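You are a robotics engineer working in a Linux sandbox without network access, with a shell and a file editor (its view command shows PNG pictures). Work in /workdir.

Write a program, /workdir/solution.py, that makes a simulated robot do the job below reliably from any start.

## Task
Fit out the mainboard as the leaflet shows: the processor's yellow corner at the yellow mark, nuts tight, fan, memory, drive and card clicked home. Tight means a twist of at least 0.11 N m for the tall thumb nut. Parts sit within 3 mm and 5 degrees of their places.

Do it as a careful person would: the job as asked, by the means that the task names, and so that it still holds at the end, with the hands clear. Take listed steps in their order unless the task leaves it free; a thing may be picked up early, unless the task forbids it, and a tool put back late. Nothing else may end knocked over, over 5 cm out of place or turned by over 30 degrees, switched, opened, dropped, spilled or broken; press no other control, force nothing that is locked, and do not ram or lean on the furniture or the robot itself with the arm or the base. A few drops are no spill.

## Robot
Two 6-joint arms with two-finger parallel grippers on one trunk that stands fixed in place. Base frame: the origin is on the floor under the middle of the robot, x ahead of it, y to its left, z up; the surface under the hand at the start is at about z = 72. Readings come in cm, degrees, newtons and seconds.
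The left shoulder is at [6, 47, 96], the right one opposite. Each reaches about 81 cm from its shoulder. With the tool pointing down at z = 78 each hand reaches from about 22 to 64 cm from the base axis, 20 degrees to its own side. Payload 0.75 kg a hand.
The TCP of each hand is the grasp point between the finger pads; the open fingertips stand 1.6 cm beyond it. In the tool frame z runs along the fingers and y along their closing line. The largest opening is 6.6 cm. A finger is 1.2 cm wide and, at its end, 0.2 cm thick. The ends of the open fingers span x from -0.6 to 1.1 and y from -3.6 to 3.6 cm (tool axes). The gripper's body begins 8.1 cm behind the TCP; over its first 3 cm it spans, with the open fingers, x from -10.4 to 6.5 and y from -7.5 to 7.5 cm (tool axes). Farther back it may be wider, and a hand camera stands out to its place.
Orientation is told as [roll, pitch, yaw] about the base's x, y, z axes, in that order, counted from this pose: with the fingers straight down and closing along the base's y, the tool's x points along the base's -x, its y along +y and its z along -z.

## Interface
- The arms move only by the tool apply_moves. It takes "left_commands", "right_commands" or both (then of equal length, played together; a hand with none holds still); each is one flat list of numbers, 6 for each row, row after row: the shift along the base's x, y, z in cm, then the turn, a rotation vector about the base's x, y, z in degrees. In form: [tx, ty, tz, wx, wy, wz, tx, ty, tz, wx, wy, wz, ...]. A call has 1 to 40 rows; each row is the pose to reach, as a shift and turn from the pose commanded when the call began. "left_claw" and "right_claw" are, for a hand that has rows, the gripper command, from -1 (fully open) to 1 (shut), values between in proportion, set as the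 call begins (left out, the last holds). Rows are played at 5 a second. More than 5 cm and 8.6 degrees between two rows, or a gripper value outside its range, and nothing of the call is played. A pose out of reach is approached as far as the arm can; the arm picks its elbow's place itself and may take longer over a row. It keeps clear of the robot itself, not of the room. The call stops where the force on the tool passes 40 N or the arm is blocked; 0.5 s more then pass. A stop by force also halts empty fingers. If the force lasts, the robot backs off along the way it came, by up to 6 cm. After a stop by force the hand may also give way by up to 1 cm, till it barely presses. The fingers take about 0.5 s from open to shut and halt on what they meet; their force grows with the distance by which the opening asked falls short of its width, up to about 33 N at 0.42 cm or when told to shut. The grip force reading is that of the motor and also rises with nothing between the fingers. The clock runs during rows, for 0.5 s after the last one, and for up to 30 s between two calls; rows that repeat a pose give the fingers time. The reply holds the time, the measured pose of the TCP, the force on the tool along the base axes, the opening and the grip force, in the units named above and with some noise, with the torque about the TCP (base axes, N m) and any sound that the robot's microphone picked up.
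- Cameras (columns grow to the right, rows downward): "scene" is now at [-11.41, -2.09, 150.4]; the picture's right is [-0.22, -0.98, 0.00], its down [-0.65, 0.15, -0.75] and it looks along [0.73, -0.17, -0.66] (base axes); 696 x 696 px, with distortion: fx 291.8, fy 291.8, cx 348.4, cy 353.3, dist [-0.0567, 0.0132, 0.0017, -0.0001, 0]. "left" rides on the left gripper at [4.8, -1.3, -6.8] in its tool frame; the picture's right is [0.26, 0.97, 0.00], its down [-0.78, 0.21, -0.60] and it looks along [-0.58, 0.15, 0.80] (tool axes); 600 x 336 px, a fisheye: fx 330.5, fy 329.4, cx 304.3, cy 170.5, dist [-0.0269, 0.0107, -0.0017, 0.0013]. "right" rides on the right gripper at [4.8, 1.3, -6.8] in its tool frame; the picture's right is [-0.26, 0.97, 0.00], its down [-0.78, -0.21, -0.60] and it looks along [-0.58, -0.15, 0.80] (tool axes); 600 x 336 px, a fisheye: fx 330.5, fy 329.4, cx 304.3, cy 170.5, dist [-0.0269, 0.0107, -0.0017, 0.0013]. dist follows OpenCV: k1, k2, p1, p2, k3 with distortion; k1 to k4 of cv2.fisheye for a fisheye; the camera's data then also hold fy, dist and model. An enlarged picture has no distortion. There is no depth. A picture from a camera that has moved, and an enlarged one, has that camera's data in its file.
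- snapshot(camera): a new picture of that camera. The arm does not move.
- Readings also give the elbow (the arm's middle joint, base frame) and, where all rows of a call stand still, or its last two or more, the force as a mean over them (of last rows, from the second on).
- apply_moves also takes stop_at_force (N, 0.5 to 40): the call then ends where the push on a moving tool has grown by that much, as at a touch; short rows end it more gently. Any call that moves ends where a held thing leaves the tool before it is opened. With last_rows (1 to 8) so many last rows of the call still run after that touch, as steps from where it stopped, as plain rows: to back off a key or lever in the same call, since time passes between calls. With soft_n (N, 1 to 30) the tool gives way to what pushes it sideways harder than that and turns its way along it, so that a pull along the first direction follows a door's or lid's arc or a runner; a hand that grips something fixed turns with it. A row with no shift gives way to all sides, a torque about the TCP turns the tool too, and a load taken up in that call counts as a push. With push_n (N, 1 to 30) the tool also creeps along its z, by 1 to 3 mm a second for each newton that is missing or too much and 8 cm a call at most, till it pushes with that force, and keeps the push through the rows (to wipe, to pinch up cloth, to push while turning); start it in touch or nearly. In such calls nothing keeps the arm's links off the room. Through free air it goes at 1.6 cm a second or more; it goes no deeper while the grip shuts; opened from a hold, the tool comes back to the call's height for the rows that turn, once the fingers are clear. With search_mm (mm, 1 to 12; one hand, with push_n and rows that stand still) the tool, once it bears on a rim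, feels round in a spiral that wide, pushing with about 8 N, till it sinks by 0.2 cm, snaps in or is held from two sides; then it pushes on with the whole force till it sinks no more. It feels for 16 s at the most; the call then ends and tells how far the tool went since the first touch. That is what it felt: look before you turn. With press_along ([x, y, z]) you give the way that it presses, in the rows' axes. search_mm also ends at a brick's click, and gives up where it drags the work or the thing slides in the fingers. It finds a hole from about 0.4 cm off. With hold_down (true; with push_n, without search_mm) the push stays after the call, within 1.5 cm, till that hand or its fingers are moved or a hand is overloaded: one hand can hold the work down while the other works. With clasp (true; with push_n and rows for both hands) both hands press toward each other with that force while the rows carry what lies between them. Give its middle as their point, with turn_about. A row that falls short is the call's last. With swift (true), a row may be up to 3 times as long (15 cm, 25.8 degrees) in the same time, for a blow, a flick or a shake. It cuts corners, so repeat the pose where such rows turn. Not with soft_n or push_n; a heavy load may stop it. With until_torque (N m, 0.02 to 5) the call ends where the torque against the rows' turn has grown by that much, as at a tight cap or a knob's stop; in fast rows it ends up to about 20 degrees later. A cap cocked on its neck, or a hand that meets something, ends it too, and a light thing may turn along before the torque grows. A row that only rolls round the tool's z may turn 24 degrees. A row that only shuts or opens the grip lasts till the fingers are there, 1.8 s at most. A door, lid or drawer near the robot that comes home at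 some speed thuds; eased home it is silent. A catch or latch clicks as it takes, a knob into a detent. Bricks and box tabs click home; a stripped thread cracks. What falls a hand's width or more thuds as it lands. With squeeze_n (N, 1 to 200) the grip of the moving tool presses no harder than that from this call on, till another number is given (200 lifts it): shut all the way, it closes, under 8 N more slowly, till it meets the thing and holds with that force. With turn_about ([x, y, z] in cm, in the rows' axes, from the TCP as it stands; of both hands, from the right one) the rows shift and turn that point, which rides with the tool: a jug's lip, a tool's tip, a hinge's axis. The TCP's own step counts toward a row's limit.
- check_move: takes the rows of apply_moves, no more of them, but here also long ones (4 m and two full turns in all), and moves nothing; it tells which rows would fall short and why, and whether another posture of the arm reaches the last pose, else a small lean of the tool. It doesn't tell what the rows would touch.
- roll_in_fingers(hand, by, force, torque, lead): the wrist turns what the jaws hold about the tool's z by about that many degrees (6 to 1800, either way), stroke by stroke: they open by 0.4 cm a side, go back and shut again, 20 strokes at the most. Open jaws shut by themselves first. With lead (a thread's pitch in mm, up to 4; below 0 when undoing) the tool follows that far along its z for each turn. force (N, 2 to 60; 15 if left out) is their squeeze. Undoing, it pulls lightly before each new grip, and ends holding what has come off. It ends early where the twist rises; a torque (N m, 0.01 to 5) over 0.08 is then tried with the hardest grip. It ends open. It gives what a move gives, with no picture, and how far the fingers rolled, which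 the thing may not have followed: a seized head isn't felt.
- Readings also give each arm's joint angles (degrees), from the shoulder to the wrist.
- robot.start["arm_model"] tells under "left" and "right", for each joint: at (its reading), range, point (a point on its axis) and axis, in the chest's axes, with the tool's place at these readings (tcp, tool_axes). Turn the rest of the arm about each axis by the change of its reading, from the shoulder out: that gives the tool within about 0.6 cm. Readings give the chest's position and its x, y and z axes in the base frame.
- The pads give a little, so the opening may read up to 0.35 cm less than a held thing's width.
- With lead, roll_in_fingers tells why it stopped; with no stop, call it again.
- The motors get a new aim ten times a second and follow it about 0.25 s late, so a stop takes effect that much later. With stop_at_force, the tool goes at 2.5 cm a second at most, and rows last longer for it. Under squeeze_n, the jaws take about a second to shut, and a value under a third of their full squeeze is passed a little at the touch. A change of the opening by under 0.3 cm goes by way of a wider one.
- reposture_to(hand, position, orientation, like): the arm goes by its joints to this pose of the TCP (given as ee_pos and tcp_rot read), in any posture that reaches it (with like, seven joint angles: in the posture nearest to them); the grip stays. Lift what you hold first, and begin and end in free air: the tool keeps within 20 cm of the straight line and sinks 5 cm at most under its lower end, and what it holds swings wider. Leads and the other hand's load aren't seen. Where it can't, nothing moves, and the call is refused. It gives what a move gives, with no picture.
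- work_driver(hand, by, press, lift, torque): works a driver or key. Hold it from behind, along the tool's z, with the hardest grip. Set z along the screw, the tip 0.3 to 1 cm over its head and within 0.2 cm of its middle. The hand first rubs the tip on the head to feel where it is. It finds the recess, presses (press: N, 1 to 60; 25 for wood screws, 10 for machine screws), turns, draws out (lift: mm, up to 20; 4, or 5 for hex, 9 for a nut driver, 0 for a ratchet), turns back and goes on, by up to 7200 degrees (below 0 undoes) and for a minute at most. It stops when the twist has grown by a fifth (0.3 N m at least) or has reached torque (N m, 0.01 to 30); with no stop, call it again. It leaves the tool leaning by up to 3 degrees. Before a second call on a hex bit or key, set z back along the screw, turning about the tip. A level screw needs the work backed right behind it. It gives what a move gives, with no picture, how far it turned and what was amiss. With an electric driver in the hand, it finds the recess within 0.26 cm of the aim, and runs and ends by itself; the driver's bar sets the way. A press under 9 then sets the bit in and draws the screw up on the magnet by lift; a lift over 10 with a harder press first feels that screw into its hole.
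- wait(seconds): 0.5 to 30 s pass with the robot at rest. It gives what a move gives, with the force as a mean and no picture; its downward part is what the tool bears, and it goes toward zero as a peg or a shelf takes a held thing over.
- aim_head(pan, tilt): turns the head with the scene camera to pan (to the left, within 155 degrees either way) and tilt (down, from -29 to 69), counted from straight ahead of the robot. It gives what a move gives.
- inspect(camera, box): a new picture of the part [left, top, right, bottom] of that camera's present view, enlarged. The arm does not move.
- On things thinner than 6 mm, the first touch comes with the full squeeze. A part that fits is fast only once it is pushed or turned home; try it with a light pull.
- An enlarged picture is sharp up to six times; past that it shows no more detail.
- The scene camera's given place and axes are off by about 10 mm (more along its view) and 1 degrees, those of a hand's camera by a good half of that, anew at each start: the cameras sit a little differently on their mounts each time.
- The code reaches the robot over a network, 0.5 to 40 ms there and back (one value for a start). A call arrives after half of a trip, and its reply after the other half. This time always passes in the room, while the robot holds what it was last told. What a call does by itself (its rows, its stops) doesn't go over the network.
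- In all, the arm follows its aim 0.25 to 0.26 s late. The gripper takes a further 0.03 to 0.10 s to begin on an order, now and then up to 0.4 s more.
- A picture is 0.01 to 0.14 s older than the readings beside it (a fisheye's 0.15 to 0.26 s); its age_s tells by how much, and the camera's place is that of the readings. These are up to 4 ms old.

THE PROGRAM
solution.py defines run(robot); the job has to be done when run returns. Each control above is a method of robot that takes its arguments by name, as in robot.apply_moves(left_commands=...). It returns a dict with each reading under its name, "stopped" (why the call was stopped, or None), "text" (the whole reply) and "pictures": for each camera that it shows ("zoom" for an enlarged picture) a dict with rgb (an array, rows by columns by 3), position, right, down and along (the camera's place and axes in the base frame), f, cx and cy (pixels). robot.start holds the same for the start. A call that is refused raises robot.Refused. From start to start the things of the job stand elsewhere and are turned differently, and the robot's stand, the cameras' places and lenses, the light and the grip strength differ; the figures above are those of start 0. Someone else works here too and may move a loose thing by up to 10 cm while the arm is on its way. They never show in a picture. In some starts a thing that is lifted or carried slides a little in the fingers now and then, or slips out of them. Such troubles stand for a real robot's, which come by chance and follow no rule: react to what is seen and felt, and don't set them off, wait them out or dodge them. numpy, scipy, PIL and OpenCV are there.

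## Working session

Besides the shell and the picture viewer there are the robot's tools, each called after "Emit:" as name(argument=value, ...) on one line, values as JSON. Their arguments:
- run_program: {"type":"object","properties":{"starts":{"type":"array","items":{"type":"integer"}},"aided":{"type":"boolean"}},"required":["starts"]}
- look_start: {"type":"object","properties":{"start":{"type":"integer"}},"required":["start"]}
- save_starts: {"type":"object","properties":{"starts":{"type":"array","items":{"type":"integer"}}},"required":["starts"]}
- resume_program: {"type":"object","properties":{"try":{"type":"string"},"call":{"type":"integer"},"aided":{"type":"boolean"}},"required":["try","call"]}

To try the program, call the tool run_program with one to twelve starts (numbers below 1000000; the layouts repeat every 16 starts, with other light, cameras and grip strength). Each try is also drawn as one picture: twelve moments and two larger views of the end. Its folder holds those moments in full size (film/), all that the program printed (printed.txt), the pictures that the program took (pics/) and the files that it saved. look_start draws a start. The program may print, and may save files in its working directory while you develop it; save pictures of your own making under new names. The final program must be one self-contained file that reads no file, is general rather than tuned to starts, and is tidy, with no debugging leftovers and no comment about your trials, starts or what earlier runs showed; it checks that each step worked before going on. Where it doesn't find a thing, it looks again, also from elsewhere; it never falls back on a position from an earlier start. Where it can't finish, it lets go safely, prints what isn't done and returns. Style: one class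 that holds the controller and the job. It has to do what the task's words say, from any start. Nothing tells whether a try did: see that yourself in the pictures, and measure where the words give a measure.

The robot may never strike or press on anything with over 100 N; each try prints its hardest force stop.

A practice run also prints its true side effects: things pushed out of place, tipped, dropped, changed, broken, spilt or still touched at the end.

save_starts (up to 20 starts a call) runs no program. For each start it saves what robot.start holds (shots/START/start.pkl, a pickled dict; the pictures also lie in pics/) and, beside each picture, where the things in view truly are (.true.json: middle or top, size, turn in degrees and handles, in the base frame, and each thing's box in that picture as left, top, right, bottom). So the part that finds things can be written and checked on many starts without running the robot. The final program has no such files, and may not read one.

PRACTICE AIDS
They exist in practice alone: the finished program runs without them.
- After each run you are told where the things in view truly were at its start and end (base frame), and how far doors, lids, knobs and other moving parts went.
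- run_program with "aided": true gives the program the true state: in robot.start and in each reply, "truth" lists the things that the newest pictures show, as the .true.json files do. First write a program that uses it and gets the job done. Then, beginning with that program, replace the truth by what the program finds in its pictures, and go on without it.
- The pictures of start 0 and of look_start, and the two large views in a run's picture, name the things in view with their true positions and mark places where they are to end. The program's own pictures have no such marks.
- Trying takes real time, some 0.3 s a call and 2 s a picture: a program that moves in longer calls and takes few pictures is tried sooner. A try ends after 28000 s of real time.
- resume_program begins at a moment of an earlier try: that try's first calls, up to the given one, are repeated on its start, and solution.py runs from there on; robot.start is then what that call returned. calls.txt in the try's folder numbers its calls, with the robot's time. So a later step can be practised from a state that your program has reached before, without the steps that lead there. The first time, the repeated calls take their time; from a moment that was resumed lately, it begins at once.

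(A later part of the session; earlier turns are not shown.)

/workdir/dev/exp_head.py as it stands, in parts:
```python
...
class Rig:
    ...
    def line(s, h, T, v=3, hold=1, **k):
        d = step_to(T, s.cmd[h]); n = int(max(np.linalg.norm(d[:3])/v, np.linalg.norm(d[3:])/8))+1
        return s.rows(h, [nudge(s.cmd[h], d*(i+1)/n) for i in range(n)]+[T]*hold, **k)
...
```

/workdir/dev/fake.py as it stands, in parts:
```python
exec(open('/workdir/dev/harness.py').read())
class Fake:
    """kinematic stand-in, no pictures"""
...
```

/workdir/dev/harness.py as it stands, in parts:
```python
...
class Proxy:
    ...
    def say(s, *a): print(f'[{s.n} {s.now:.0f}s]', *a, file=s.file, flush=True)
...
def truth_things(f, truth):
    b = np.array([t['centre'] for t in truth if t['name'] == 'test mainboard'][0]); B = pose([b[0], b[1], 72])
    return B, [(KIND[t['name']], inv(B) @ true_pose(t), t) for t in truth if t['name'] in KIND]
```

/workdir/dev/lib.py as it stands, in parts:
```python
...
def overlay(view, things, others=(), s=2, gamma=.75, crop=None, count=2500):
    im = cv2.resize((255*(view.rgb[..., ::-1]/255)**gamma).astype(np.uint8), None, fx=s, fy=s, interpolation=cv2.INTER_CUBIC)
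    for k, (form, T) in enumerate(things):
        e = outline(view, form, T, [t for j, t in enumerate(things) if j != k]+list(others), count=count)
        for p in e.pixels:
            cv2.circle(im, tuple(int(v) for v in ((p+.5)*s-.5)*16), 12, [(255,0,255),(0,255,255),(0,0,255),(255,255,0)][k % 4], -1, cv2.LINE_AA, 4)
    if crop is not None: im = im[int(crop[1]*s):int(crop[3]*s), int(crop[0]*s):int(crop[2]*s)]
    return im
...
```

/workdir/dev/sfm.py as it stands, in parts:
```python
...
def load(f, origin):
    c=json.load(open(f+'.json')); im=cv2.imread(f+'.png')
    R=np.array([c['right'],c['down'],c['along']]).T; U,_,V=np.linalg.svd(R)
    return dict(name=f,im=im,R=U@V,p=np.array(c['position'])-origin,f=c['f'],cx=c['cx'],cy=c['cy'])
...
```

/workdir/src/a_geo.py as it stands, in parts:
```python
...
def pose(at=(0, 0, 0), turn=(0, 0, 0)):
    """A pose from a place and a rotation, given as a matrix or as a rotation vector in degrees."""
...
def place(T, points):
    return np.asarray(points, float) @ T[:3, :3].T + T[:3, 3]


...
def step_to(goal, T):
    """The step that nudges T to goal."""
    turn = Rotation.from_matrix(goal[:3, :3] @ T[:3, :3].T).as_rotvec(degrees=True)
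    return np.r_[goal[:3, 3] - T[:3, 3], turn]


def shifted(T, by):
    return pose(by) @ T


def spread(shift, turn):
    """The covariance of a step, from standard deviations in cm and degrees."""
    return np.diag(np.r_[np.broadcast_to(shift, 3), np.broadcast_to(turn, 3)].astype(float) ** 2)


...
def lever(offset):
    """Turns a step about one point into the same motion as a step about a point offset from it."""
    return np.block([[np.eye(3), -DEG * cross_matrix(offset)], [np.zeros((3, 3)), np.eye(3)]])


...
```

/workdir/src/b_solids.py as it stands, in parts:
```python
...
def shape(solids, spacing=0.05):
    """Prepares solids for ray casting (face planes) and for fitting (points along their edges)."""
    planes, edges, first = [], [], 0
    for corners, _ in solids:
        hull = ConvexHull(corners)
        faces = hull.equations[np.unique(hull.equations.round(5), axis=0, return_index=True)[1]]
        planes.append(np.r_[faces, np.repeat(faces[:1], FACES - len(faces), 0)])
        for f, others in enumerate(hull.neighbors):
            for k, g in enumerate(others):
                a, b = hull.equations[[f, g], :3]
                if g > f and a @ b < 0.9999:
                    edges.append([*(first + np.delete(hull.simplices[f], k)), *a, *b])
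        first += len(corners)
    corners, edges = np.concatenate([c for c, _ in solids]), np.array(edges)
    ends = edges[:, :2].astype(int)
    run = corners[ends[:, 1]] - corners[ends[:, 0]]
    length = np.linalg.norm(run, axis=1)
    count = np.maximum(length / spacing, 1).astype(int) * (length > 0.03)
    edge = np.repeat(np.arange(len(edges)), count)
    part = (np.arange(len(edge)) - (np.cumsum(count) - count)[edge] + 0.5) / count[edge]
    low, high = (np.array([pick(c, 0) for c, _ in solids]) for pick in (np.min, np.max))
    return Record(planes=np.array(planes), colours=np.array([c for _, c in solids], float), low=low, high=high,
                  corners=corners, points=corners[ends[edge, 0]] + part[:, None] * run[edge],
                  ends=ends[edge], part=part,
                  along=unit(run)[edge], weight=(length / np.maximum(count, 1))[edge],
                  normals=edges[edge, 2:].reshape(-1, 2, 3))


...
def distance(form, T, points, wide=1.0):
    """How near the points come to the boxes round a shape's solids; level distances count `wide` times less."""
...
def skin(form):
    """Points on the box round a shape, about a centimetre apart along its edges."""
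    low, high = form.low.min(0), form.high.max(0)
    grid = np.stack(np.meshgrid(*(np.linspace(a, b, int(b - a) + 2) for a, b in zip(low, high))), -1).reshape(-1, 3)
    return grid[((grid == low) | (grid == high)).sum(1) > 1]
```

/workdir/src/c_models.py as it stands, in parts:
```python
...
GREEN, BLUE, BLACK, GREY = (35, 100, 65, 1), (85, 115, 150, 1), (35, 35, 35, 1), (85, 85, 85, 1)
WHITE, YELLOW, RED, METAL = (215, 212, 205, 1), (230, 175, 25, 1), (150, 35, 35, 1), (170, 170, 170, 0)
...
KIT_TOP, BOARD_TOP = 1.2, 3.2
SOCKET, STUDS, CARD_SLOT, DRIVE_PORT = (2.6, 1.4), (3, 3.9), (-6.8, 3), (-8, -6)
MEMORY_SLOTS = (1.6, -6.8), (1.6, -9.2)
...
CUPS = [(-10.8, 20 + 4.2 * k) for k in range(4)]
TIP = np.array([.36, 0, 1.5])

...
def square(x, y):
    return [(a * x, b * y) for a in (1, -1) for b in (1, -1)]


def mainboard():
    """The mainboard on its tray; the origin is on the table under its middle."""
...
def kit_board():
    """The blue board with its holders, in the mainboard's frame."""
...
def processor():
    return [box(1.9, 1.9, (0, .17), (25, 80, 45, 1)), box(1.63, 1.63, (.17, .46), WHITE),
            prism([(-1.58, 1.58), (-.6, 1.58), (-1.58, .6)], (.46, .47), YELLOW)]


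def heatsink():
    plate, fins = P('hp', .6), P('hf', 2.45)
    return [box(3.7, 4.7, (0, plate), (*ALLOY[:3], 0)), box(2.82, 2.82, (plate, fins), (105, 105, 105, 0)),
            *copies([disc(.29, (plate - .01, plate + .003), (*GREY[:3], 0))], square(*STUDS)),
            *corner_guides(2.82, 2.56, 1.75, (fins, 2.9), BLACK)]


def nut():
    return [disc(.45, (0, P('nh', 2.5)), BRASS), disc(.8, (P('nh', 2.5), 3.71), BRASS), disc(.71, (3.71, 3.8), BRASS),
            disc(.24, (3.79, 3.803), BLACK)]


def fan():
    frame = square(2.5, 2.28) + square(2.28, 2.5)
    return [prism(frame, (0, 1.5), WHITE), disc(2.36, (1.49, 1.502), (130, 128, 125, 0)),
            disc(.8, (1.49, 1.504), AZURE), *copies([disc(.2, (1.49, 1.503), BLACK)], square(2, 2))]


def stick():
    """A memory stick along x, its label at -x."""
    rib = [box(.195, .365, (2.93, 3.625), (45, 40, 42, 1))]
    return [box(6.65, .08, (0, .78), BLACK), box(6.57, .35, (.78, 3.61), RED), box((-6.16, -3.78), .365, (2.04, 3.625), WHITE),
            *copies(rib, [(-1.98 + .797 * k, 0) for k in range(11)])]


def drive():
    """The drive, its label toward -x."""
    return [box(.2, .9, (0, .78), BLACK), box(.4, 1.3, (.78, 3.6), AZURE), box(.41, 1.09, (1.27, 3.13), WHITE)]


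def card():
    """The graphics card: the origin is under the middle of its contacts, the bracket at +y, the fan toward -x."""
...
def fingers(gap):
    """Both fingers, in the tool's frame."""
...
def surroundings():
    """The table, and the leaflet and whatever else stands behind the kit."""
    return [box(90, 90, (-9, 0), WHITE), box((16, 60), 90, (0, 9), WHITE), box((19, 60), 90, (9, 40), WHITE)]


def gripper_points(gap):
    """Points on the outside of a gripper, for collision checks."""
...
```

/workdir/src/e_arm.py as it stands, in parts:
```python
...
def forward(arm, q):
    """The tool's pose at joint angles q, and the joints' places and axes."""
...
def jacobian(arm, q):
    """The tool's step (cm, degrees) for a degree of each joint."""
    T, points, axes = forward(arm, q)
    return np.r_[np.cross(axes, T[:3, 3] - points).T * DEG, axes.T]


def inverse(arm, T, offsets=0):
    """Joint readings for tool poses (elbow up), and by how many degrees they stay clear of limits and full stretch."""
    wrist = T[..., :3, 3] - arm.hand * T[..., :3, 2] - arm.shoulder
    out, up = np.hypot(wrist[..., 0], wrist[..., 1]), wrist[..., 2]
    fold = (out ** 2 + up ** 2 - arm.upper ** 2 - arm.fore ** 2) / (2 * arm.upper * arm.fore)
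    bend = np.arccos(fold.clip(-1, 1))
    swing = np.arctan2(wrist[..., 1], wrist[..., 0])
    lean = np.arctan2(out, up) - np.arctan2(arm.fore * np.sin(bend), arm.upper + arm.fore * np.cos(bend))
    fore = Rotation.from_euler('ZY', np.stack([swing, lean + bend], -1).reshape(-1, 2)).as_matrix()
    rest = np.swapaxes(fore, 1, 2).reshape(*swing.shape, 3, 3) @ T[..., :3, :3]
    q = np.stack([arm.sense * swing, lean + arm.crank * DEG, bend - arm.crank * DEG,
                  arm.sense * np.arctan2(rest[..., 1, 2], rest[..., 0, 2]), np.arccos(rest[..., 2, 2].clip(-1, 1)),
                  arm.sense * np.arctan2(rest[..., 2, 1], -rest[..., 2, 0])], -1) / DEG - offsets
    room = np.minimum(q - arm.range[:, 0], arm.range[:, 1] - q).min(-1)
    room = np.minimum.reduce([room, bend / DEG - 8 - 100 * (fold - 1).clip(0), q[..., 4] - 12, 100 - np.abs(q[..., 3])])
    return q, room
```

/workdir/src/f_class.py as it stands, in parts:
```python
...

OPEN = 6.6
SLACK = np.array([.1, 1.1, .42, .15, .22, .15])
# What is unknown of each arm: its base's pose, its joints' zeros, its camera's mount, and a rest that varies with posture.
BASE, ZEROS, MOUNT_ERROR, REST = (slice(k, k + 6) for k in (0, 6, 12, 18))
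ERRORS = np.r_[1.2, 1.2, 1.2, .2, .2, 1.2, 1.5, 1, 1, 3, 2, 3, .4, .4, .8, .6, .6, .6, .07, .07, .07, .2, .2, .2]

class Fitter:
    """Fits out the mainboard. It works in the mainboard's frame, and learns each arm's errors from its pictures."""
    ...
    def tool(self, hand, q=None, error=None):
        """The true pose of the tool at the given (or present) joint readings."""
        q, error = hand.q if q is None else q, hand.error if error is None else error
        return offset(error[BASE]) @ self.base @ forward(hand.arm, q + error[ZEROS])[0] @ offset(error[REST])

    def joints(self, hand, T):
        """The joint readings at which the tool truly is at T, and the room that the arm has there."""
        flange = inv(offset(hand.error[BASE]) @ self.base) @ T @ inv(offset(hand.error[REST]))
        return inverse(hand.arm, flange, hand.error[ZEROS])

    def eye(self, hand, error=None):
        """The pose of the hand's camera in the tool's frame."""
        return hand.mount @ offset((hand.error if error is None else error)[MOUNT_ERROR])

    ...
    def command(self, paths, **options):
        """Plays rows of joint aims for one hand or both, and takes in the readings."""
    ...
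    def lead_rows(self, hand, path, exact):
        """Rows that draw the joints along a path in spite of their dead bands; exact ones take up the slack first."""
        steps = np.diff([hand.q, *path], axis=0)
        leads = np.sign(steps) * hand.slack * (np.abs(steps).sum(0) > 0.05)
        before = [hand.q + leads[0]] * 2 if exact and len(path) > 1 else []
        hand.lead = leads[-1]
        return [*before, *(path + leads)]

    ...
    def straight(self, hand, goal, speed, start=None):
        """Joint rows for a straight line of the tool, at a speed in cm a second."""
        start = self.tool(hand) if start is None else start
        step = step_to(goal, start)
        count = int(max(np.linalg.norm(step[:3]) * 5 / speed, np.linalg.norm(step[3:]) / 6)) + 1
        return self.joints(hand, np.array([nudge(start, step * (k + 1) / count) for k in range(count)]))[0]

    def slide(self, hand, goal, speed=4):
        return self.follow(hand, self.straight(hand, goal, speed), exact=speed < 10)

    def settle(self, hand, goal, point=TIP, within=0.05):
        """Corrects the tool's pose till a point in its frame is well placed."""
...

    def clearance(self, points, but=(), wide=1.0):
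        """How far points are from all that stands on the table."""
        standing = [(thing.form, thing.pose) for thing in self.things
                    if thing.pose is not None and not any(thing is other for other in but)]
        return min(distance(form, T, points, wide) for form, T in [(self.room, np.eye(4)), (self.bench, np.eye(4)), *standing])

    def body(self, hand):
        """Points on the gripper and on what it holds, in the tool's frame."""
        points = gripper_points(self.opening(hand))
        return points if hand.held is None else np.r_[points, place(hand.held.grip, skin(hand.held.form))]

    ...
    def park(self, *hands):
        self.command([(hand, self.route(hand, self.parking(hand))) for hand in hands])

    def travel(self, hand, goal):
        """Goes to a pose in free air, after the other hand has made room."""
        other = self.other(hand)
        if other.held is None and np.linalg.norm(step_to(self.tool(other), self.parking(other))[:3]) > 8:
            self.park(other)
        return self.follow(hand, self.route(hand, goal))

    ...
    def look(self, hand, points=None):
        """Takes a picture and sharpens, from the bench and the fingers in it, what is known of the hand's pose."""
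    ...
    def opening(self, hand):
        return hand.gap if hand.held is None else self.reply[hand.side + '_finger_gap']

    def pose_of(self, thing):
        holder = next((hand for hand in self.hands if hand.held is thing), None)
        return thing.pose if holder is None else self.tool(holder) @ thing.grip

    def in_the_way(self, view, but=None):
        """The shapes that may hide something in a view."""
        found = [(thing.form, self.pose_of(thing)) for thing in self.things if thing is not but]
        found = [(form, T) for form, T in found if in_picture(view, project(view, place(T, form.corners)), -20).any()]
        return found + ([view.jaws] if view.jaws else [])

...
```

View /workdir/view/m.png

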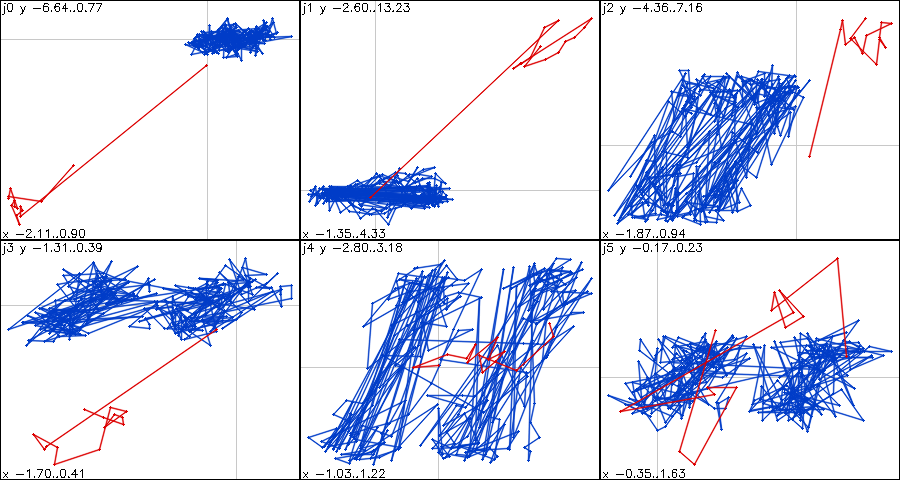

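```bash
cd /workdir; python3 - <<'E'
s=open('src/c_models.py').read()
s=s.replace('''    """The table, and the leaflet and whatever else stands behind the kit."""
    return [box(90, 90, (-9, 0), WHITE), box((16, 60), 90, (0, 9), WHITE), box((19, 60), 90, (9, 40), WHITE)]''',
'''    """The table, the bulk of the kit and the mainboard, and the leaflet and whatever else stands behind them."""
    return [box(90, 90, (-9, 0), WHITE), box((-14.3, 10.7), 39, (0, KIT_TOP), BLUE), box(9.55, 11.45, (0, BOARD_TOP), GREEN),
            box((16, 60), 90, (0, 9), WHITE), box((19, 60), 90, (9, 40), WHITE)]''')
open('src/c_models.py','w').write(s)
s=open('src/e_arm.py').read()
s=s.replace('''    room = np.minimum.reduce([room, bend / DEG - 8 - 100 * (fold - 1).clip(0), q[..., 4] - 12, 100 - np.abs(q[..., 3])])
''','''    trunk = np.linalg.norm((wrist + arm.shoulder)[..., :2], axis=-1)
    room = np.minimum.reduce([room, bend / DEG - 8 - 100 * (fold - 1).clip(0), q[..., 4] - 12, 100 - np.abs(q[..., 3]),
                              3 * (trunk - 21)])
''')
open('src/e_arm.py','w').write(s)
E
cat > src/e_parts.py <<'E'


# ---------------------------------------------------------------- how the parts are held, and where they go


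def pinches(tip, closing, width, most, approach=-Z, cost=0.0):
    """Tool poses in a part's frame with the fingertips' lowest corner at tip, pitched about the closing line."""
    found = []
    for y in (closing, -closing):
        for pitch in np.arange(-most, most + 1, 5):
            z = place(pose(turn=y * pitch), approach)
            turn = np.c_[np.cross(y, z), y, z]
            at = np.array(tip) - approach * 0.5 * abs(np.sin(pitch * DEG)) - turn @ TIP
            found.append(Record(pose=pose(at, turn), width=width, pitch=pitch, cost=cost + (pitch / 20) ** 2))
    return found


def part(name, solids, turns, grasps, places, entry, push=0, opening=1.2):
    """A kind of part. It looks the same after each of `turns` turns, and meets its place `entry` above the seat."""
    form = shape(solids)
    grasps = [g for g in grasps if distance(form, np.eye(4), place(g.pose, gripper_points(g.width + 1))) > 0.1]
    for grasp in grasps:
        grasp.gap = min(OPEN, grasp.width + opening)
    return Record(name=name, form=form, skin=skin(form), grasps=grasps, places=[pose(at) for at in places],
                  turns=np.array([pose(turn=360 * k / turns * Z) for k in range(turns)]), entry=entry, push=push)


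def parts():
    """The kinds of parts, in the leaflet's order."""
    seat = np.array([*SOCKET, BOARD_TOP + .41])
    cooler = seat + .46 * Z

    def both(tip, width, most):
        return pinches(tip, X, width, most) + pinches(tip, Y, width, most)

    return [
        part('processor', processor(), 1, both((0, 0, -.03), 3.8, 30), [seat], .3),
        part('heatsink', heatsink(), 2, both((0, 0, 1), 5.64, 30), [cooler], 1.4),
        part('nut', nut(), 24, pinches((0, 0, 2.75), Y, 1.6, 55), [cooler + (x, y, .6) for x, y in square(*STUDS)], .8),
        part('fan', fan(), 4, pinches((0, 0, .3), Y, 5, 30), [cooler + 2.45 * Z], .5, 20),
        part('stick', stick(), 1, pinches((0, 0, 2.2), Y, .7, 30), [(*at, BOARD_TOP + .1) for at in MEMORY_SLOTS], .7, 20),
        part('drive', drive(), 2, pinches((0, 0, 2.2), X, .8, 30) + pinches((0, 0, 2.2), Y, 2.6, 55, cost=.5),
             [(*DRIVE_PORT, BOARD_TOP + .1)], .7, 20),
        part('card', card(), 1, pinches((-.67, 0, 4.4), X, 1.5, 30), [(*CARD_SLOT, BOARD_TOP + .15)], .7, 20)]
E
cat > src/g_handle.py <<'E'

    # ------------------------------------------------------------ planning

    def reach_cost(self, hand, T):
        """What it costs the arm to work at tool poses and just above them; infinite where it can't."""
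        room = np.minimum(self.joints(hand, T)[1], self.joints(hand, shifted(T, 4 * Z))[1])
        return np.where((room > 3) & (T[..., 2, 2] < -0.5), (12 / room.clip(3)) ** 2, np.inf)

    def crowding(self, T, gap, but):
        """What it costs that the gripper is near other things at T; infinite where it would touch them."""
        clear = self.clearance(place(shifted(T, 0.4 * Z), gripper_points(gap)), but)
        return 0.1 / clear if clear > 0.15 else np.inf

    def ways(self, hand, thing, poses):
        """For each grasp of a thing, the least cost of holding it so at one of the poses, and that pose."""
        kind = thing.kind
        poses = (np.array(poses)[:, None] @ kind.turns).reshape(-1, 4, 4)
        costs = self.reach_cost(hand, poses @ np.array([grasp.pose for grasp in kind.grasps])[:, None])
        for grasp, row in zip(kind.grasps, costs):
            for k in np.argsort(row):
                if np.isfinite(row[k]):
                    row[k] += self.crowding(poses[k] @ grasp.pose, grasp.gap, [thing])
                    if np.isfinite(row[k]):
                        row[np.arange(len(row)) != k] = np.inf
                        break
        return Record(cost=costs.min(1), pose=poses[costs.argmin(1)])

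    def free_spots(self, thing):
        """Upright poses on the blue board where a thing has room."""
        reach = np.linalg.norm(thing.kind.skin[:, :2], axis=1).max() + 1
        ring = reach * np.array([[r * np.cos(a), r * np.sin(a), 0] for a in np.arange(0, 6.2, .3) for r in (1, .5)])
        spots = [np.array([x, y, KIT_TOP]) for x in np.arange(-15 + reach, 11.5 - reach, 2) for y in np.arange(-30, 31, 2)]
        spots = [at for at in spots if self.clearance(at + ring + 0.6 * Z, [thing]) > 0.59]
        yaws = np.arange(0, 360 / len(thing.kind.turns), 15)
        return np.array([pose(at, yaw * Z) for at in spots for yaw in yaws]).reshape(-1, 4, 4)

    def plan(self, thing, goal):
        """The next move of a thing: straight to its goal, or to where it can be taken up in a better way."""
        kind = thing.kind
        own = np.array([grasp.cost for grasp in kind.grasps])
        take = [self.ways(hand, thing, [thing.pose]) for hand in self.hands]
        give = [self.ways(hand, thing, [goal]) for hand in self.hands]
        cost = np.array([a.cost + b.cost + own for a, b in zip(take, give)])
        h, g = np.unravel_index(cost.argmin(), cost.shape)
        best = Record(cost=cost[h, g], h=h, g=g, to=give[h].pose[g], last=True)
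        spots = self.free_spots(thing) if best.cost > DETOUR else []
        if len(spots):
            tools = (spots[:, None] @ kind.turns)[:, :, None] @ np.array([grasp.pose for grasp in kind.grasps])
            there = np.stack([self.reach_cost(hand, tools) for hand in self.hands], 1)
            legs = [(there + np.array([way.cost + share * own for way in ways])[:, None]).reshape(len(spots), -1)
                    for ways, share in ((take, 0.3), (give, 1))]
            total = legs[0].min(1) + legs[1].min(1) + DETOUR
            for k in np.argsort(total)[:300]:
                picks = [np.unravel_index(leg[k].argmin(), there.shape[1:]) for leg in legs]
                if total[k] < best.cost and np.isfinite(sum(self.crowding(tools[k, t, g], kind.grasps[g].gap, [thing])
                                                            for _, t, g in picks)):
                    h, t, g = picks[0]
                    best = Record(cost=total[k], h=h, g=g, to=spots[k] @ kind.turns[t], last=False)
        if np.isinf(best.cost):
            return None
        thing.pose = take[best.h].pose[best.g]
        return Record(hand=self.hands[best.h], grasp=kind.grasps[best.g], to=best.to, last=best.last, cost=best.cost)

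    # ------------------------------------------------------------ taking and putting

    def around(self, thing, margin):
        corners = place(self.pose_of(thing), thing.kind.skin)
        return (corners[:, None] + margin * np.r_[np.eye(3), -np.eye(3)]).reshape(-1, 3)

    def sight(self, hand, thing, cov, margin=None):
        """Looks at a thing that stands or is held, and corrects its pose."""
        view = self.look(hand, None if margin is None else self.around(thing, margin))
        prior = self.pose_of(thing)
        found = fit(view, thing.form, prior, cov, [(self.bench, np.eye(4)), *self.in_the_way(view, thing)])
        self.say('sight', thing.kind.name, view.placed, round(found.support, 2), found.count, step_to(found.pose, prior))  #DEV
        self.show(view, thing, found.pose)  #DEV
        if found.support < 0.45:
            return False
        if hand.held is thing:
            thing.grip = inv(self.tool(hand)) @ found.pose
        else:
            thing.pose = found.pose
        return True

    def set_gap(self, hand, gap, **options):
        hand.gap = gap
        self.command([(hand, [hand.q + hand.lead])], **options)

    def pick(self, hand, thing, grasp):
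        """Takes up a thing, and finds how it lies in the fingers."""
        hand.gap = grasp.gap
        above = place(thing.pose, thing.kind.skin)[:, 2].max() - place(thing.pose @ grasp.pose, TIP)[2] + 0.6
        self.travel(hand, shifted(thing.pose @ grasp.pose, (above + 2) * Z))
        if not self.sight(hand, thing, spread((.4, .4, .2), (2, 2, 4))):
            return False
        self.slide(hand, shifted(thing.pose @ grasp.pose, above * Z))
        if not self.sight(hand, thing, spread(.15, 1.5), 2):
            return False
        self.settle(hand, shifted(thing.pose @ grasp.pose, above * Z), within=0.08)
        self.slide(hand, thing.pose @ grasp.pose, 3)
        self.say('at grasp', step_to(thing.pose @ grasp.pose, self.tool(hand)))  #DEV
        self.set_gap(hand, 0)
        self.say('gap', self.reply[hand.side + '_finger_gap'], self.reply[hand.side + '_grip_force'])  #DEV
        hand.held, thing.grip, thing.pose = thing, inv(self.tool(hand)) @ thing.pose, None
        self.slide(hand, shifted(self.tool(hand), 2.5 * Z))
        return self.sight(hand, thing, spread(.15, 4), 2)

    def bear_down(self, hand, goal, force, speed=2):
        """Lowers the tool toward a pose, and then presses straight down with about that force."""
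        path = self.straight(hand, goal, speed)
        rows = self.lead_rows(hand, path, True)
        at = place(forward(hand.arm, path[-1])[0], TIP) - forward(hand.arm, path[-1])[0][:3, 3]
        torque = (lever(at) @ jacobian(hand.arm, path[-1]))[2] * -force / (100 * DEG)
        count = int(force / 5) + 1
        rows += [rows[-1] + torque / STIFFNESS * min(k / count, 1) for k in range(1, count + 3)]
        hand.lead = rows[-1] - path[-1]
        return self.command([(hand, rows)])

    def relax(self, hand):
        hand.lead = np.zeros(6)
        self.command([(hand, [hand.q] * 2)])

    def line_up(self, hand, to, height):
        """Brings the held thing right above a pose."""
        thing = hand.held
        self.travel(hand, shifted(to, (height + 1.2) * Z) @ inv(thing.grip))
        for above, cov in ((0.5, spread(.15, 3)), (0.15, spread(.08, 1.5))):
            self.sight(hand, thing, cov, 2)
            self.settle(hand, shifted(to, (height + above) * Z) @ inv(thing.grip), thing.grip[:3, 3], 0.04 + above / 4)
            self.say('settled', step_to(shifted(to, (height + above) * Z), self.pose_of(thing)))  #DEV

    def let_go(self, hand, gap):
        thing = hand.held
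        self.relax(hand)
        thing.pose, hand.held = self.pose_of(thing), None
        self.set_gap(hand, gap)
        above = place(thing.pose, thing.kind.skin)[:, 2].max() - place(self.tool(hand), TIP)[2] + 1
        self.slide(hand, shifted(self.tool(hand), above * Z))

    def put(self, move, thing):
        hand, kind = move.hand, thing.kind
        self.line_up(hand, move.to, kind.entry if move.last else 0.1)
        for force in (2, kind.push) if move.last and kind.push else (2,):
            self.bear_down(hand, move.to @ inv(thing.grip), force)
            self.say('down', force, step_to(move.to, self.pose_of(thing)), self.reply[hand.side + '_force'])  #DEV
        self.let_go(hand, move.grasp.gap)
        self.sight(hand, thing, spread(.2, 3), 2)
        self.say('put', step_to(move.to, thing.pose))  #DEV
E
python3 - <<'E'
s=open('/workdir/src/f_class.py').read()
s=s.replace("OPEN = 6.6\n","").replace("SLACK = np.array([.1, 1.1, .42, .15, .22, .15])\n","SLACK = np.array([.1, 1.1, .42, .15, .22, .15])\nSTIFFNESS = np.array([3.2, 4.5, 4.5, 1, 1, 1])\nDETOUR = 4\n")
s=s.replace("skin(hand.held.form)","hand.held.kind.skin")
open('/workdir/src/f_class.py','w').write(s)
s=open('/workdir/src/c_models.py').read()
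s=s.replace("TIP = np.array([.36, 0, 1.5])","TIP, OPEN = np.array([.36, 0, 1.5]), 6.6")
open('/workdir/src/c_models.py','w').write(s)
E
cat >> dev/harness.py <<'E'
def _say(self, *a): self.robot.say(*a)
def _show(self, view, thing=None, T=None):
    things = [(self.bench, np.eye(4))] + ([(thing.form, T)] if thing is not None else [])
    cv2.imwrite(f'ov_{self.robot.n:04d}.jpg', overlay(view, things, self.in_the_way(view, thing), s=1, count=400), [1, 92])
Fitter.say, Fitter.show = _say, _show
def checkpoint(f, name=''):
    d = {k: v for k, v in f.__dict__.items() if k not in ('robot', 'bench', 'room')}
    for v in [f.scene] + [h.camera for h in f.hands]: v.blurred = {}
    d['reply'] = {k: v for k, v in f.reply.items() if k != 'pictures'}
    pickle.dump(d, open(f'state_{f.robot.n}.pkl', 'wb')); f.say('checkpoint', name)
def restore(R, run, call):
    f = Fitter.__new__(Fitter); f.__dict__.update(pickle.load(open(glob.glob(f'/workdir/runs/{run}*/state_{call}.pkl')[0], 'rb')))
    f.robot = R; R.n = call; R.now = f.reply['time_s']; f.bench = shape(mainboard() + kit_board()); f.room = shape(surroundings(), 50)
    f.kinds = parts(); K = {k.name: k for k in f.kinds}
    for t in f.things: t.kind = K[t.kind.name]; t.form = t.kind.form
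    return f
def aided_start(R):
    f = Fitter(R); B, TH = truth_things(f, R.start['truth']); f.base = inv(B); f.kinds = parts(); K = {k.name: k for k in f.kinds}
    for k, T, t in TH: f.things.append(Record(kind=K[k], form=K[k].form, pose=T, grip=None, done=False))
    return f
E
cat > dev/t17.py <<'E'
exec(open('/workdir/dev/fake.py').read().split("if __name__")[0])
os.makedirs('/tmp/fake',exist_ok=True); os.chdir('/tmp/fake')
for k in map(int,sys.argv[1:]):
    f=aided_start(Proxy(Fake(k))); out=[]; t0=time.time()
    for kind in f.kinds:
        for t,goal in zip([t for t in f.things if t.kind is kind],kind.places):
            s=kind.name[:4]+' '
            for i in range(3):
                m=f.plan(t,goal)
                if m is None: s+='NONE'; break
                s+=f'{m.hand.side[0]}{m.grasp.pitch}({m.cost:.1f})'; t.pose=m.to
                if m.last: break
                s+=f'>{m.to[0,3]:.0f},{m.to[1,3]:.0f}>'
            t.pose=goal; out.append(s)
    print(k,' | '.join(out),round(time.time()-t0,1))
E
python3 dev/t17.py 0 1 2 3 4 5 6 8 11 12
```

```text
0 proc r25(3.6) | heat NONE | nut r15(1.4) | nut r-25(2.8) | nut l-15(5.5)>-13,16>r5(0.8) | nut l-15(5.3)>-13,16>r5(0.6) | fan NONE | stic r-5(0.6) | stic r0(0.7) | driv r0(0.4) | card r0(0.3) 3.3
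1 proc NONE | heat NONE | nut r-25(2.7) | nut l-5(5.6)>-13,14>r10(1.3) | nut l15(1.7) | nut l35(4.4) | fan NONE | stic r5(0.6) | stic r0(0.7) | driv r0(0.6) | card r0(0.5) 3.4
2 proc l25(4.9) | heat l30(3.9) | nut l20(1.9) | nut l-35(4.2) | nut l10(0.9) | nut l20(2.1) | fan l25(3.6) | stic r20(2.2) | stic r15(1.9) | driv r5(0.7) | card r20(2.2) 2.0
3 proc l15(2.1) | heat l10(2.0) | nut l10(1.0) | nut l-25(2.7) | nut l5(0.7) | nut l15(1.5) | fan l15(1.6) | stic r5(0.6) | stic r5(0.7) | driv r-5(0.7) | card r0(0.4) 1.7
4 proc l25(4.0) | heat l25(3.2) | nut l15(1.9) | nut l35(4.2) | nut l10(0.9) | nut l25(2.5) | fan l25(4.1) | stic r5(0.7) | stic r5(0.8) | driv r5(0.6) | card r5(0.6) 2.5
5 proc l30(4.6) | heat l25(3.4) | nut l20(1.9) | nut l-35(4.2) | nut l10(0.9) | nut l20(2.1) | fan l25(3.9) | stic r20(2.2) | stic r15(1.8) | driv r5(0.7) | card r20(2.2) 2.1
6 proc r-15(2.7) | heat NONE | nut r-10(0.9) | nut r15(1.8) | nut l20(1.9) | nut l10(5.0)>-13,14>r5(0.5) | fan l-15(8.0)>4,18>r-25(3.2) | stic r5(0.8) | stic r0(0.8) | driv r5(0.9) | card r0(0.3) 2.9
8 proc NONE | heat NONE | nut l25(3.0) | nut r-30(3.5) | nut l15(1.7) | nut l35(4.4) | fan NONE | stic r5(0.6) | stic r0(0.7) | driv r0(0.6) | card r0(0.4) 2.9
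11 proc NONE | heat NONE | nut r-30(3.7) | nut r40(5.8) | nut l-25(2.8) | nut l5(5.9)>-13,14>r15(1.6) | fan NONE | stic r5(0.7) | stic r5(0.8) | driv r0(0.5) | card r5(0.6) 3.4
12 proc r10(1.2) | heat NONE | nut r10(0.8) | nut r10(1.1) | nut r30(3.7) | nut r-30(4.3) | fan r20(2.7) | stic r5(1.0) | stic r0(0.9) | driv r5(0.8) | card r0(0.3) 2.2
```

```bash
cd /workdir; python3 - <<'E'
s=open('src/g_handle.py').read()
a=s.index("    def free_spots"); b=s.index("    def plan(")
s=s[:a]+'''    def free_spots(self, thing):
        """Upright poses on the blue board or the pedestal where a thing has room, the handiest for both arms first."""
        kind, heights = thing.kind, height_map(self.standing([thing]))
        spots = np.array([PEDESTAL] + [(x, y) for x in np.arange(-13, 10) for y in np.arange(-30, 31)])
        middle = height_at(heights, spots[:, None] + square(.7, .7))
        level = middle.max(1)
        firm = (middle.min(1) == level) & ((np.abs(level - KIT_TOP) < 0.01) | (np.arange(len(spots)) == 0))
        shoulders = np.array([place(self.base, hand.arm.shoulder)[:2] for hand in self.hands])
        order = np.argsort(np.linalg.norm(spots[:, None] - shoulders, axis=2).max(1))
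        yaws = np.arange(0, 360 / len(kind.turns), 15)
        turns = np.array([pose(turn=yaw * Z) for yaw in yaws])
        poses = np.array([pose((*spots[k], level[k])) for k in order if firm[k]])[:, None] @ turns
        low, high = kind.form.low.min(0) - 0.6, kind.form.high.max(0) + 0.6
        foot = np.array([(x, y, 0, 1) for x in np.linspace(low[0], high[0], 12) for y in np.linspace(low[1], high[1], 12)])
        under = height_at(heights, np.einsum('syij,fj->syfi', poses[..., :2, :], foot)).max(-1)
        return poses[under < poses[..., 2, 3] + 0.01][:80000 // (len(kind.turns) * len(kind.grasps))]

'''+s[b:]
open('src/g_handle.py','w').write(s)
s=open('src/f_class.py').read()
a=s.index("    def clearance"); b=s.index("    def body")
s=s[:a]+'''    def standing(self, but=()):
        """The shapes and poses of all that stands on the table."""
        return [(self.bench, np.eye(4))] + [(thing.form, thing.pose) for thing in self.things
                                            if thing.pose is not None and not any(thing is other for other in but)]

    def clearance(self, points, but=(), wide=1.0):
        return min(distance(form, T, points, wide) for form, T in [(self.room, np.eye(4)), *self.standing(but)])

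'''+s[b:]
open('src/f_class.py','w').write(s)
s=open('src/b_solids.py').read()
s=s.replace("corners=corners, points","solids=[c for c, _ in solids], corners=corners, points")
s+='''

def height_map(things):
    """The heights of things (shape, pose) over the table, in cells of a millimetre."""
    heights = np.zeros((1200, 600), np.float32)
    for corners in sorted((place(T, c) for form, T in things for c in form.solids), key=lambda c: c[:, 2].max()):
        outline = cv2.convexHull((corners[:, :2] * 10 + (300, 600)).round().astype(np.int32))
        cv2.fillConvexPoly(heights, outline, float(corners[:, 2].max()))
    return heights


def height_at(heights, points):
    cells = (points[..., :2] * 10 + (300, 600)).round().astype(int)
    return heights[cells[..., 1].clip(0, 1199), cells[..., 0].clip(0, 599)]
'''
open('src/b_solids.py','w').write(s)
s=open('src/e_parts.py').read()
s=s.replace("3.8, 30)","3.8, 35)").replace("5.64, 30)","5.64, 40)").replace("Y, 5, 30)","Y, 5, 40)")
open('src/e_parts.py','w').write(s)
E
python3 dev/t17.py 0 1 2 3 4 5 6 7 8 9 10 11 12 13 14 15
```

```text
0 proc r25(3.6) | heat l-15(15.0)>-1,27>r40(9.8) | nut r15(1.4) | nut r-25(2.8) | nut l-15(5.4)>-13,16>r5(0.8) | nut l-15(5.3)>-13,16>r5(0.6) | fan NONE | stic r-5(0.6) | stic r0(0.7) | driv r0(0.4) | card r0(0.3) 5.1
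1 proc l-5(6.2)>-13,13>r15(2.0) | heat l-40(11.2) | nut r-25(2.7) | nut l5(5.4)>-13,9>r10(1.0) | nut l15(1.7) | nut l35(4.4) | fan l10(6.6)>-13,14>r-15(1.9) | stic r5(0.6) | stic r0(0.7) | driv r0(0.6) | card r0(0.5) 6.4
2 proc l25(4.9) | heat l30(3.9) | nut l20(1.9) | nut l-35(4.2) | nut l10(0.9) | nut l20(2.1) | fan l25(3.6) | stic r20(2.2) | stic r15(1.9) | driv r5(0.7) | card r20(2.2) 2.7
3 proc l15(2.1) | heat l10(2.0) | nut l10(1.0) | nut l-25(2.7) | nut l5(0.7) | nut l15(1.5) | fan l15(1.6) | stic r5(0.6) | stic r5(0.7) | driv r-5(0.7) | card r0(0.4) 3.0
4 proc l25(4.0) | heat l25(3.2) | nut l15(1.9) | nut l35(4.2) | nut l10(0.9) | nut l25(2.5) | fan l25(4.1) | stic r5(0.7) | stic r5(0.8) | driv r5(0.6) | card r5(0.6) 3.1
5 proc l30(4.6) | heat l25(3.4) | nut l20(1.9) | nut l-35(4.2) | nut l10(0.9) | nut l20(2.1) | fan l25(3.9) | stic r20(2.2) | stic r15(1.8) | driv r5(0.7) | card r20(2.2) 2.8
6 proc r-15(2.7) | heat l10(6.4)>-3,19>r15(1.7) | nut r-10(0.9) | nut r15(1.8) | nut l20(1.9) | nut l10(4.9)>-12,11>r5(0.5) | fan l15(5.6)>-13,14>r0(0.9) | stic r5(0.8) | stic r0(0.8) | driv r5(0.9) | card r0(0.3) 4.1
7 proc l15(2.1) | heat l15(1.5) | nut l10(1.0) | nut l-25(2.7) | nut l5(0.6) | nut l15(1.5) | fan l15(1.6) | stic r5(0.6) | stic r5(0.7) | driv r-5(0.7) | card r5(0.5) 2.0
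8 proc l-5(6.2)>-13,13>r15(2.0) | heat l40(7.7) | nut l25(3.0) | nut r-30(3.5) | nut l15(1.7) | nut l35(4.4) | fan l10(6.6)>-13,14>r-15(1.9) | stic r5(0.6) | stic r0(0.7) | driv r0(0.6) | card r0(0.4) 3.9
9 proc r15(2.2) | heat l5(5.9)>-3,19>r15(1.5) | nut r5(0.8) | nut r20(2.1) | nut l20(1.9) | nut l10(4.9)>-12,11>r5(0.5) | fan l15(5.7)>-13,14>r0(0.9) | stic r5(0.8) | stic r0(0.8) | driv r5(0.9) | card r0(0.4) 3.6
10 proc l25(4.0) | heat l25(3.3) | nut l15(1.9) | nut l35(4.2) | nut l10(0.9) | nut l-25(2.5) | fan l25(3.2) | stic r5(0.7) | stic r5(0.8) | driv r5(0.6) | card r0(0.8) 3.3
11 proc l10(7.4)>-13,13>r20(3.4) | heat NONE | nut r-30(3.7) | nut r40(5.8) | nut l-25(2.8) | nut l10(5.4)>-13,8>r10(1.0) | fan l20(7.6)>-13,14>r-20(2.9) | stic r5(0.7) | stic r5(0.8) | driv r0(0.5) | card r5(0.6) 4.2
12 proc r10(1.2) | heat l-10(5.5)>-3,19>r5(0.8) | nut r10(0.8) | nut r10(1.1) | nut r30(3.7) | nut r-30(4.3) | fan r20(2.7) | stic r5(1.0) | stic r0(0.9) | driv r5(0.8) | card r0(0.3) 2.8
13 proc l25(4.8) | heat l25(3.9) | nut l20(1.9) | nut l-35(4.2) | nut l10(0.9) | nut l20(2.1) | fan l25(3.5) | stic r20(2.2) | stic r15(1.8) | driv r5(0.7) | card r20(2.2) 2.3
14 proc r15(2.3) | heat l5(8.5)>-3,25>r30(4.2) | nut r15(1.5) | nut r-25(2.8) | nut l20(1.9) | nut l10(4.9)>-12,11>r5(0.5) | fan r-25(3.3) | stic r5(0.8) | stic r0(0.8) | driv r5(0.9) | card r0(0.3) 3.2
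15 proc l25(4.0) | heat l25(3.2) | nut l15(1.8) | nut l35(4.2) | nut l10(1.0) | nut l-25(2.5) | fan l25(3.2) | stic r5(0.7) | stic r5(0.8) | driv r5(0.6) | card r5(0.6) 2.6
```

```bash
cd /workdir; cat > dev/t18.py <<'E'
exec(open('/workdir/dev/fake.py').read().split("if __name__")[0])
os.makedirs('/tmp/fake',exist_ok=True); os.chdir('/tmp/fake')
for k,name in ((0,'fan'),(11,'heatsink'),(0,'heatsink'),(1,'heatsink'),(8,'heatsink')):
    f=aided_start(Proxy(Fake(k)))
    print(k,[(t.kind.name[:3],*t.pose[:2,3].round(1).tolist()) for t in f.things if t.pose[1,3]>0])
    for kind in f.kinds:
        if kind.name==name: break
        for t,goal in zip([t for t in f.things if t.kind is kind],kind.places): t.pose=goal
    t=[t for t in f.things if t.kind is kind][0]
    for h in f.hands:
        for nm,P_ in (('take',t.pose),('give',kind.places[0]),('ped',pose((*PEDESTAL,2.2)))):
            w=f.ways(h,t,[P_] if nm!='ped' else [P_@pose(turn=a*Z) for a in range(0,180,15)])
            r=f.reach_cost(h,(P_@kind.turns)@np.array([g.pose for g in kind.grasps])[:,None]).min(1)
            print(' ',h.side,nm,sorted({abs(int(g.pitch)) for g,c in zip(kind.grasps,w.cost) if np.isfinite(c)}),'reach only',sorted({abs(int(g.pitch)) for g,c in zip(kind.grasps,r) if np.isfinite(c)}))
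    s=f.free_spots(t); print('  spots',len(s),sorted({(int(a),int(b)) for a,b in s[:,:2,3]})[:12])
E
python3 dev/t18.py
```

```text
0 [('pro', -3.3, 19.0), ('hea', 5.4, 36.9), ('nut', -16.4, 20.1), ('nut', -5.0, 22.9), ('nut', -7.0, 30.8), ('nut', -15.3, 35.9), ('fan', 5.2, 19.0)]
  left take [] reach only []
  left give [] reach only []
  left ped [10, 15, 20, 25, 30, 35, 40] reach only [10, 15, 20, 25, 30, 35, 40]
  right take [] reach only []
  right give [0, 5, 10, 15, 20, 25, 30, 35, 40] reach only [0, 5, 10, 15, 20, 25, 30, 35, 40]
  right ped [10, 15, 20, 25, 30, 35, 40] reach only [15, 20, 25, 30, 35, 40]
  spots 588 [(-13, 14), (-13, 15), (-13, 16), (-12, 15), (-12, 16), (-9, 16), (-7, 22), (-7, 27), (-7, 30), (-6, 24), (-6, 25), (-6, 26)]
11 [('pro', -3.3, 19.0), ('hea', 1.9, 40.5), ('nut', -8.0, 15.4), ('nut', -9.5, 21.2), ('nut', -12.7, 26.3), ('nut', -9.7, 37.3), ('fan', 3.5, 19.7)]
  left take [0, 5, 10, 15, 20, 25, 30, 35, 40] reach only [0, 5, 10, 15, 20, 25, 30, 35, 40]
  left give [] reach only []
  left ped [0, 5, 10, 15, 20, 25, 30, 35, 40] reach only [0, 5, 10, 15, 20, 25, 30, 35, 40]
  right take [] reach only []
  right give [10, 15, 20, 25, 30, 35, 40] reach only [10, 15, 20, 25, 30, 35, 40]
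  right ped [40] reach only []
  spots 492 [(-5, 27), (-5, 28), (-5, 29), (-5, 30), (-4, 26), (-4, 27), (-4, 28), (-4, 29), (-4, 30), (-3, 26), (-3, 27), (-3, 28)]
0 [('pro', -3.3, 19.0), ('hea', 5.4, 36.9), ('nut', -16.4, 20.1), ('nut', -5.0, 22.9), ('nut', -7.0, 30.8), ('nut', -15.3, 35.9), ('fan', 5.2, 19.0)]
  left take [0, 5, 10, 15, 20, 25, 30, 35, 40] reach only [0, 5, 10, 15, 20, 25, 30, 35, 40]
  left give [] reach only []
  left ped [10, 15, 20, 25, 30, 35, 40] reach only [10, 15, 20, 25, 30, 35, 40]
  right take [] reach only []
  right give [0, 5, 10, 15, 20, 25, 30, 35, 40] reach only [0, 5, 10, 15, 20, 25, 30, 35, 40]
  right ped [10, 15, 20, 25, 30, 35, 40] reach only [15, 20, 25, 30, 35, 40]
  spots 426 [(-2, 29), (-1, 27), (-1, 28), (-1, 29), (-1, 30), (0, 26), (0, 27), (0, 28), (0, 29), (0, 30), (1, 26), (1, 27)]
1 [('pro', -3.3, 19.0), ('hea', 0.2, 36.8), ('nut', -15.8, 20.1), ('nut', -5.8, 24.5), ('nut', -8.9, 26.8), ('nut', -12.6, 34.7), ('fan', 5.2, 19.0)]
  left take [0, 5, 10, 15, 20, 25, 30, 35, 40] reach only [0, 5, 10, 15, 20, 25, 30, 35, 40]
  left give [35, 40] reach only [35, 40]
  left ped [0, 5, 10, 15, 20, 25, 30, 35, 40] reach only [0, 5, 10, 15, 20, 25, 30, 35, 40]
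  right take [] reach only []
  right give [0, 5, 10, 15, 20, 25, 30, 35, 40] reach only [0, 5, 10, 15, 20, 25, 30, 35, 40]
  right ped [30, 35, 40] reach only [35, 40]
  spots 449 [(-4, 30), (-3, 19), (-3, 29), (-3, 30), (-2, 28), (-2, 29), (-2, 30), (-1, 27), (-1, 28), (-1, 29), (-1, 30), (0, 26)]
8 [('pro', -3.3, 19.0), ('hea', -8.4, 40.3), ('nut', -8.5, 18.7), ('nut', -12.8, 21.6), ('nut', -6.6, 27.7), ('nut', -12.8, 30.6), ('fan', 5.2, 19.0)]
  left take [0, 5, 10, 15, 20, 25, 30, 35, 40] reach only [0, 5, 10, 15, 20, 25, 30, 35, 40]
  left give [35, 40] reach only [35, 40]
  left ped [0, 5, 10, 15, 20, 25, 30, 35, 40] reach only [0, 5, 10, 15, 20, 25, 30, 35, 40]
  right take [] reach only []
  right give [0, 5, 10, 15, 20, 25, 30, 35, 40] reach only [0, 5, 10, 15, 20, 25, 30, 35, 40]
  right ped [30, 35, 40] reach only [35, 40]
  spots 426 [(-3, 19), (-2, 30), (-1, 26), (-1, 27), (-1, 28), (-1, 29), (-1, 30), (0, 26), (0, 27), (0, 28), (0, 29), (0, 30)]
```

```bash
cd /workdir; cat > solution.py <<'E'
exec(open('/workdir/dev/harness.py').read())
def run(robot):
    R=Proxy(robot); f=aided_start(R)
    try:
        f.park(*f.hands)
        for h in f.hands: f.look(h)
        for kind in f.kinds[:2]:
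            t=[t for t in f.things if t.kind is kind][0]
            m=f.plan(t,kind.places[0]); f.say(kind.name,m.hand.side,m.grasp.pitch)
            if not f.pick(m.hand,t,m.grasp): break
            checkpoint(f,'picked')
            f.put(m,t); checkpoint(f,'put')
    except Exception: traceback.print_exc()
E
python3 dev/fake.py 3; tail -3 /tmp/fake/log.txt
```

```text
7.6000000000000005
[3 4s] processor left 15
[4 8s] apply_moves ['']
[5 8s] sight processor False 0.0 538 [0. 0. 0. 0. 0. 0.]
```

Emit:
run_program(starts=[7], aided=true)

```text
start 7: the program ran to its end; ended at 110 s after 70 calls; force stops 16, the hardest at 53 N; side effects: none; picture: runs/009_start7/film.png
truly, at the start (base frame, cm): processor middle [37.0, 16.0, 74.4], turned -90.0 degrees; finned heatsink middle [39.8, 36.8, 74.5], turned 116.0 degrees; tall thumb nut middle [23.8, 14.3, 73.9], turned -173.0 degrees; tall thumb nut middle [35.0, 20.4, 75.1], turned -40.0 degrees; tall thumb nut middle [34.2, 24.1, 75.1], turned 175.0 degrees; tall thumb nut middle [24.0, 31.7, 73.9], turned 157.0 degrees; white heatsink fan middle [45.5, 16.0, 73.9], turned -90.0 degrees; red memory stick middle [29.9, -26.5, 75.0], turned -180.0 degrees; red memory stick middle [34.9, -26.5, 75.0], turned -180.0 degrees; plug-in drive middle [32.5, -38.0, 75.0], turned -90.0 degrees; graphics card middle [42.8, -32.6, 75.2], turned 109.0 degrees; test mainboard middle [40.3, -3.0, 75.6], turned -90.0 degrees; blue kit board middle [38.5, -3.0, 73.2], turned -90.0 degrees; mainboard leaflet middle [64.5, 8.8, 85.7], turned -93.0 degrees
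truly, at the end (base frame, cm): processor middle [41.2, 6.4, 77.6], turned -87.0 degrees; finned heatsink middle [43.0, -1.6, 77.4], turned -90.0 degrees; tall thumb nut middle [23.8, 14.3, 73.9], turned -173.0 degrees; tall thumb nut middle [37.4, 20.8, 74.0], turned -72.0 degrees; tall thumb nut middle [34.2, 24.1, 75.1], turned 175.0 degrees; tall thumb nut middle [24.0, 31.7, 73.9], turned 157.0 degrees; white heatsink fan middle [45.5, 16.0, 73.9], turned -90.0 degrees; red memory stick middle [29.9, -26.5, 75.0], turned 180.0 degrees; red memory stick middle [34.9, -26.5, 75.0], turned 180.0 degrees; plug-in drive middle [32.5, -38.0, 75.0], turned -90.0 degrees; graphics card middle [42.6, -32.6, 75.2], turned 108.0 degrees; test mainboard middle [40.3, -3.0, 75.6], turned -90.0 degrees; blue kit board middle [38.5, -3.0, 73.2], turned -90.0 degrees; mainboard leaflet middle [64.5, 8.8, 85.7], turned -93.0 degrees; laptop battery middle [28.0, -64.0, 72.8], turned -89.0 degrees; solid state drive middle [37.0, -60.0, 72.7], turned -92.0 degrees
```

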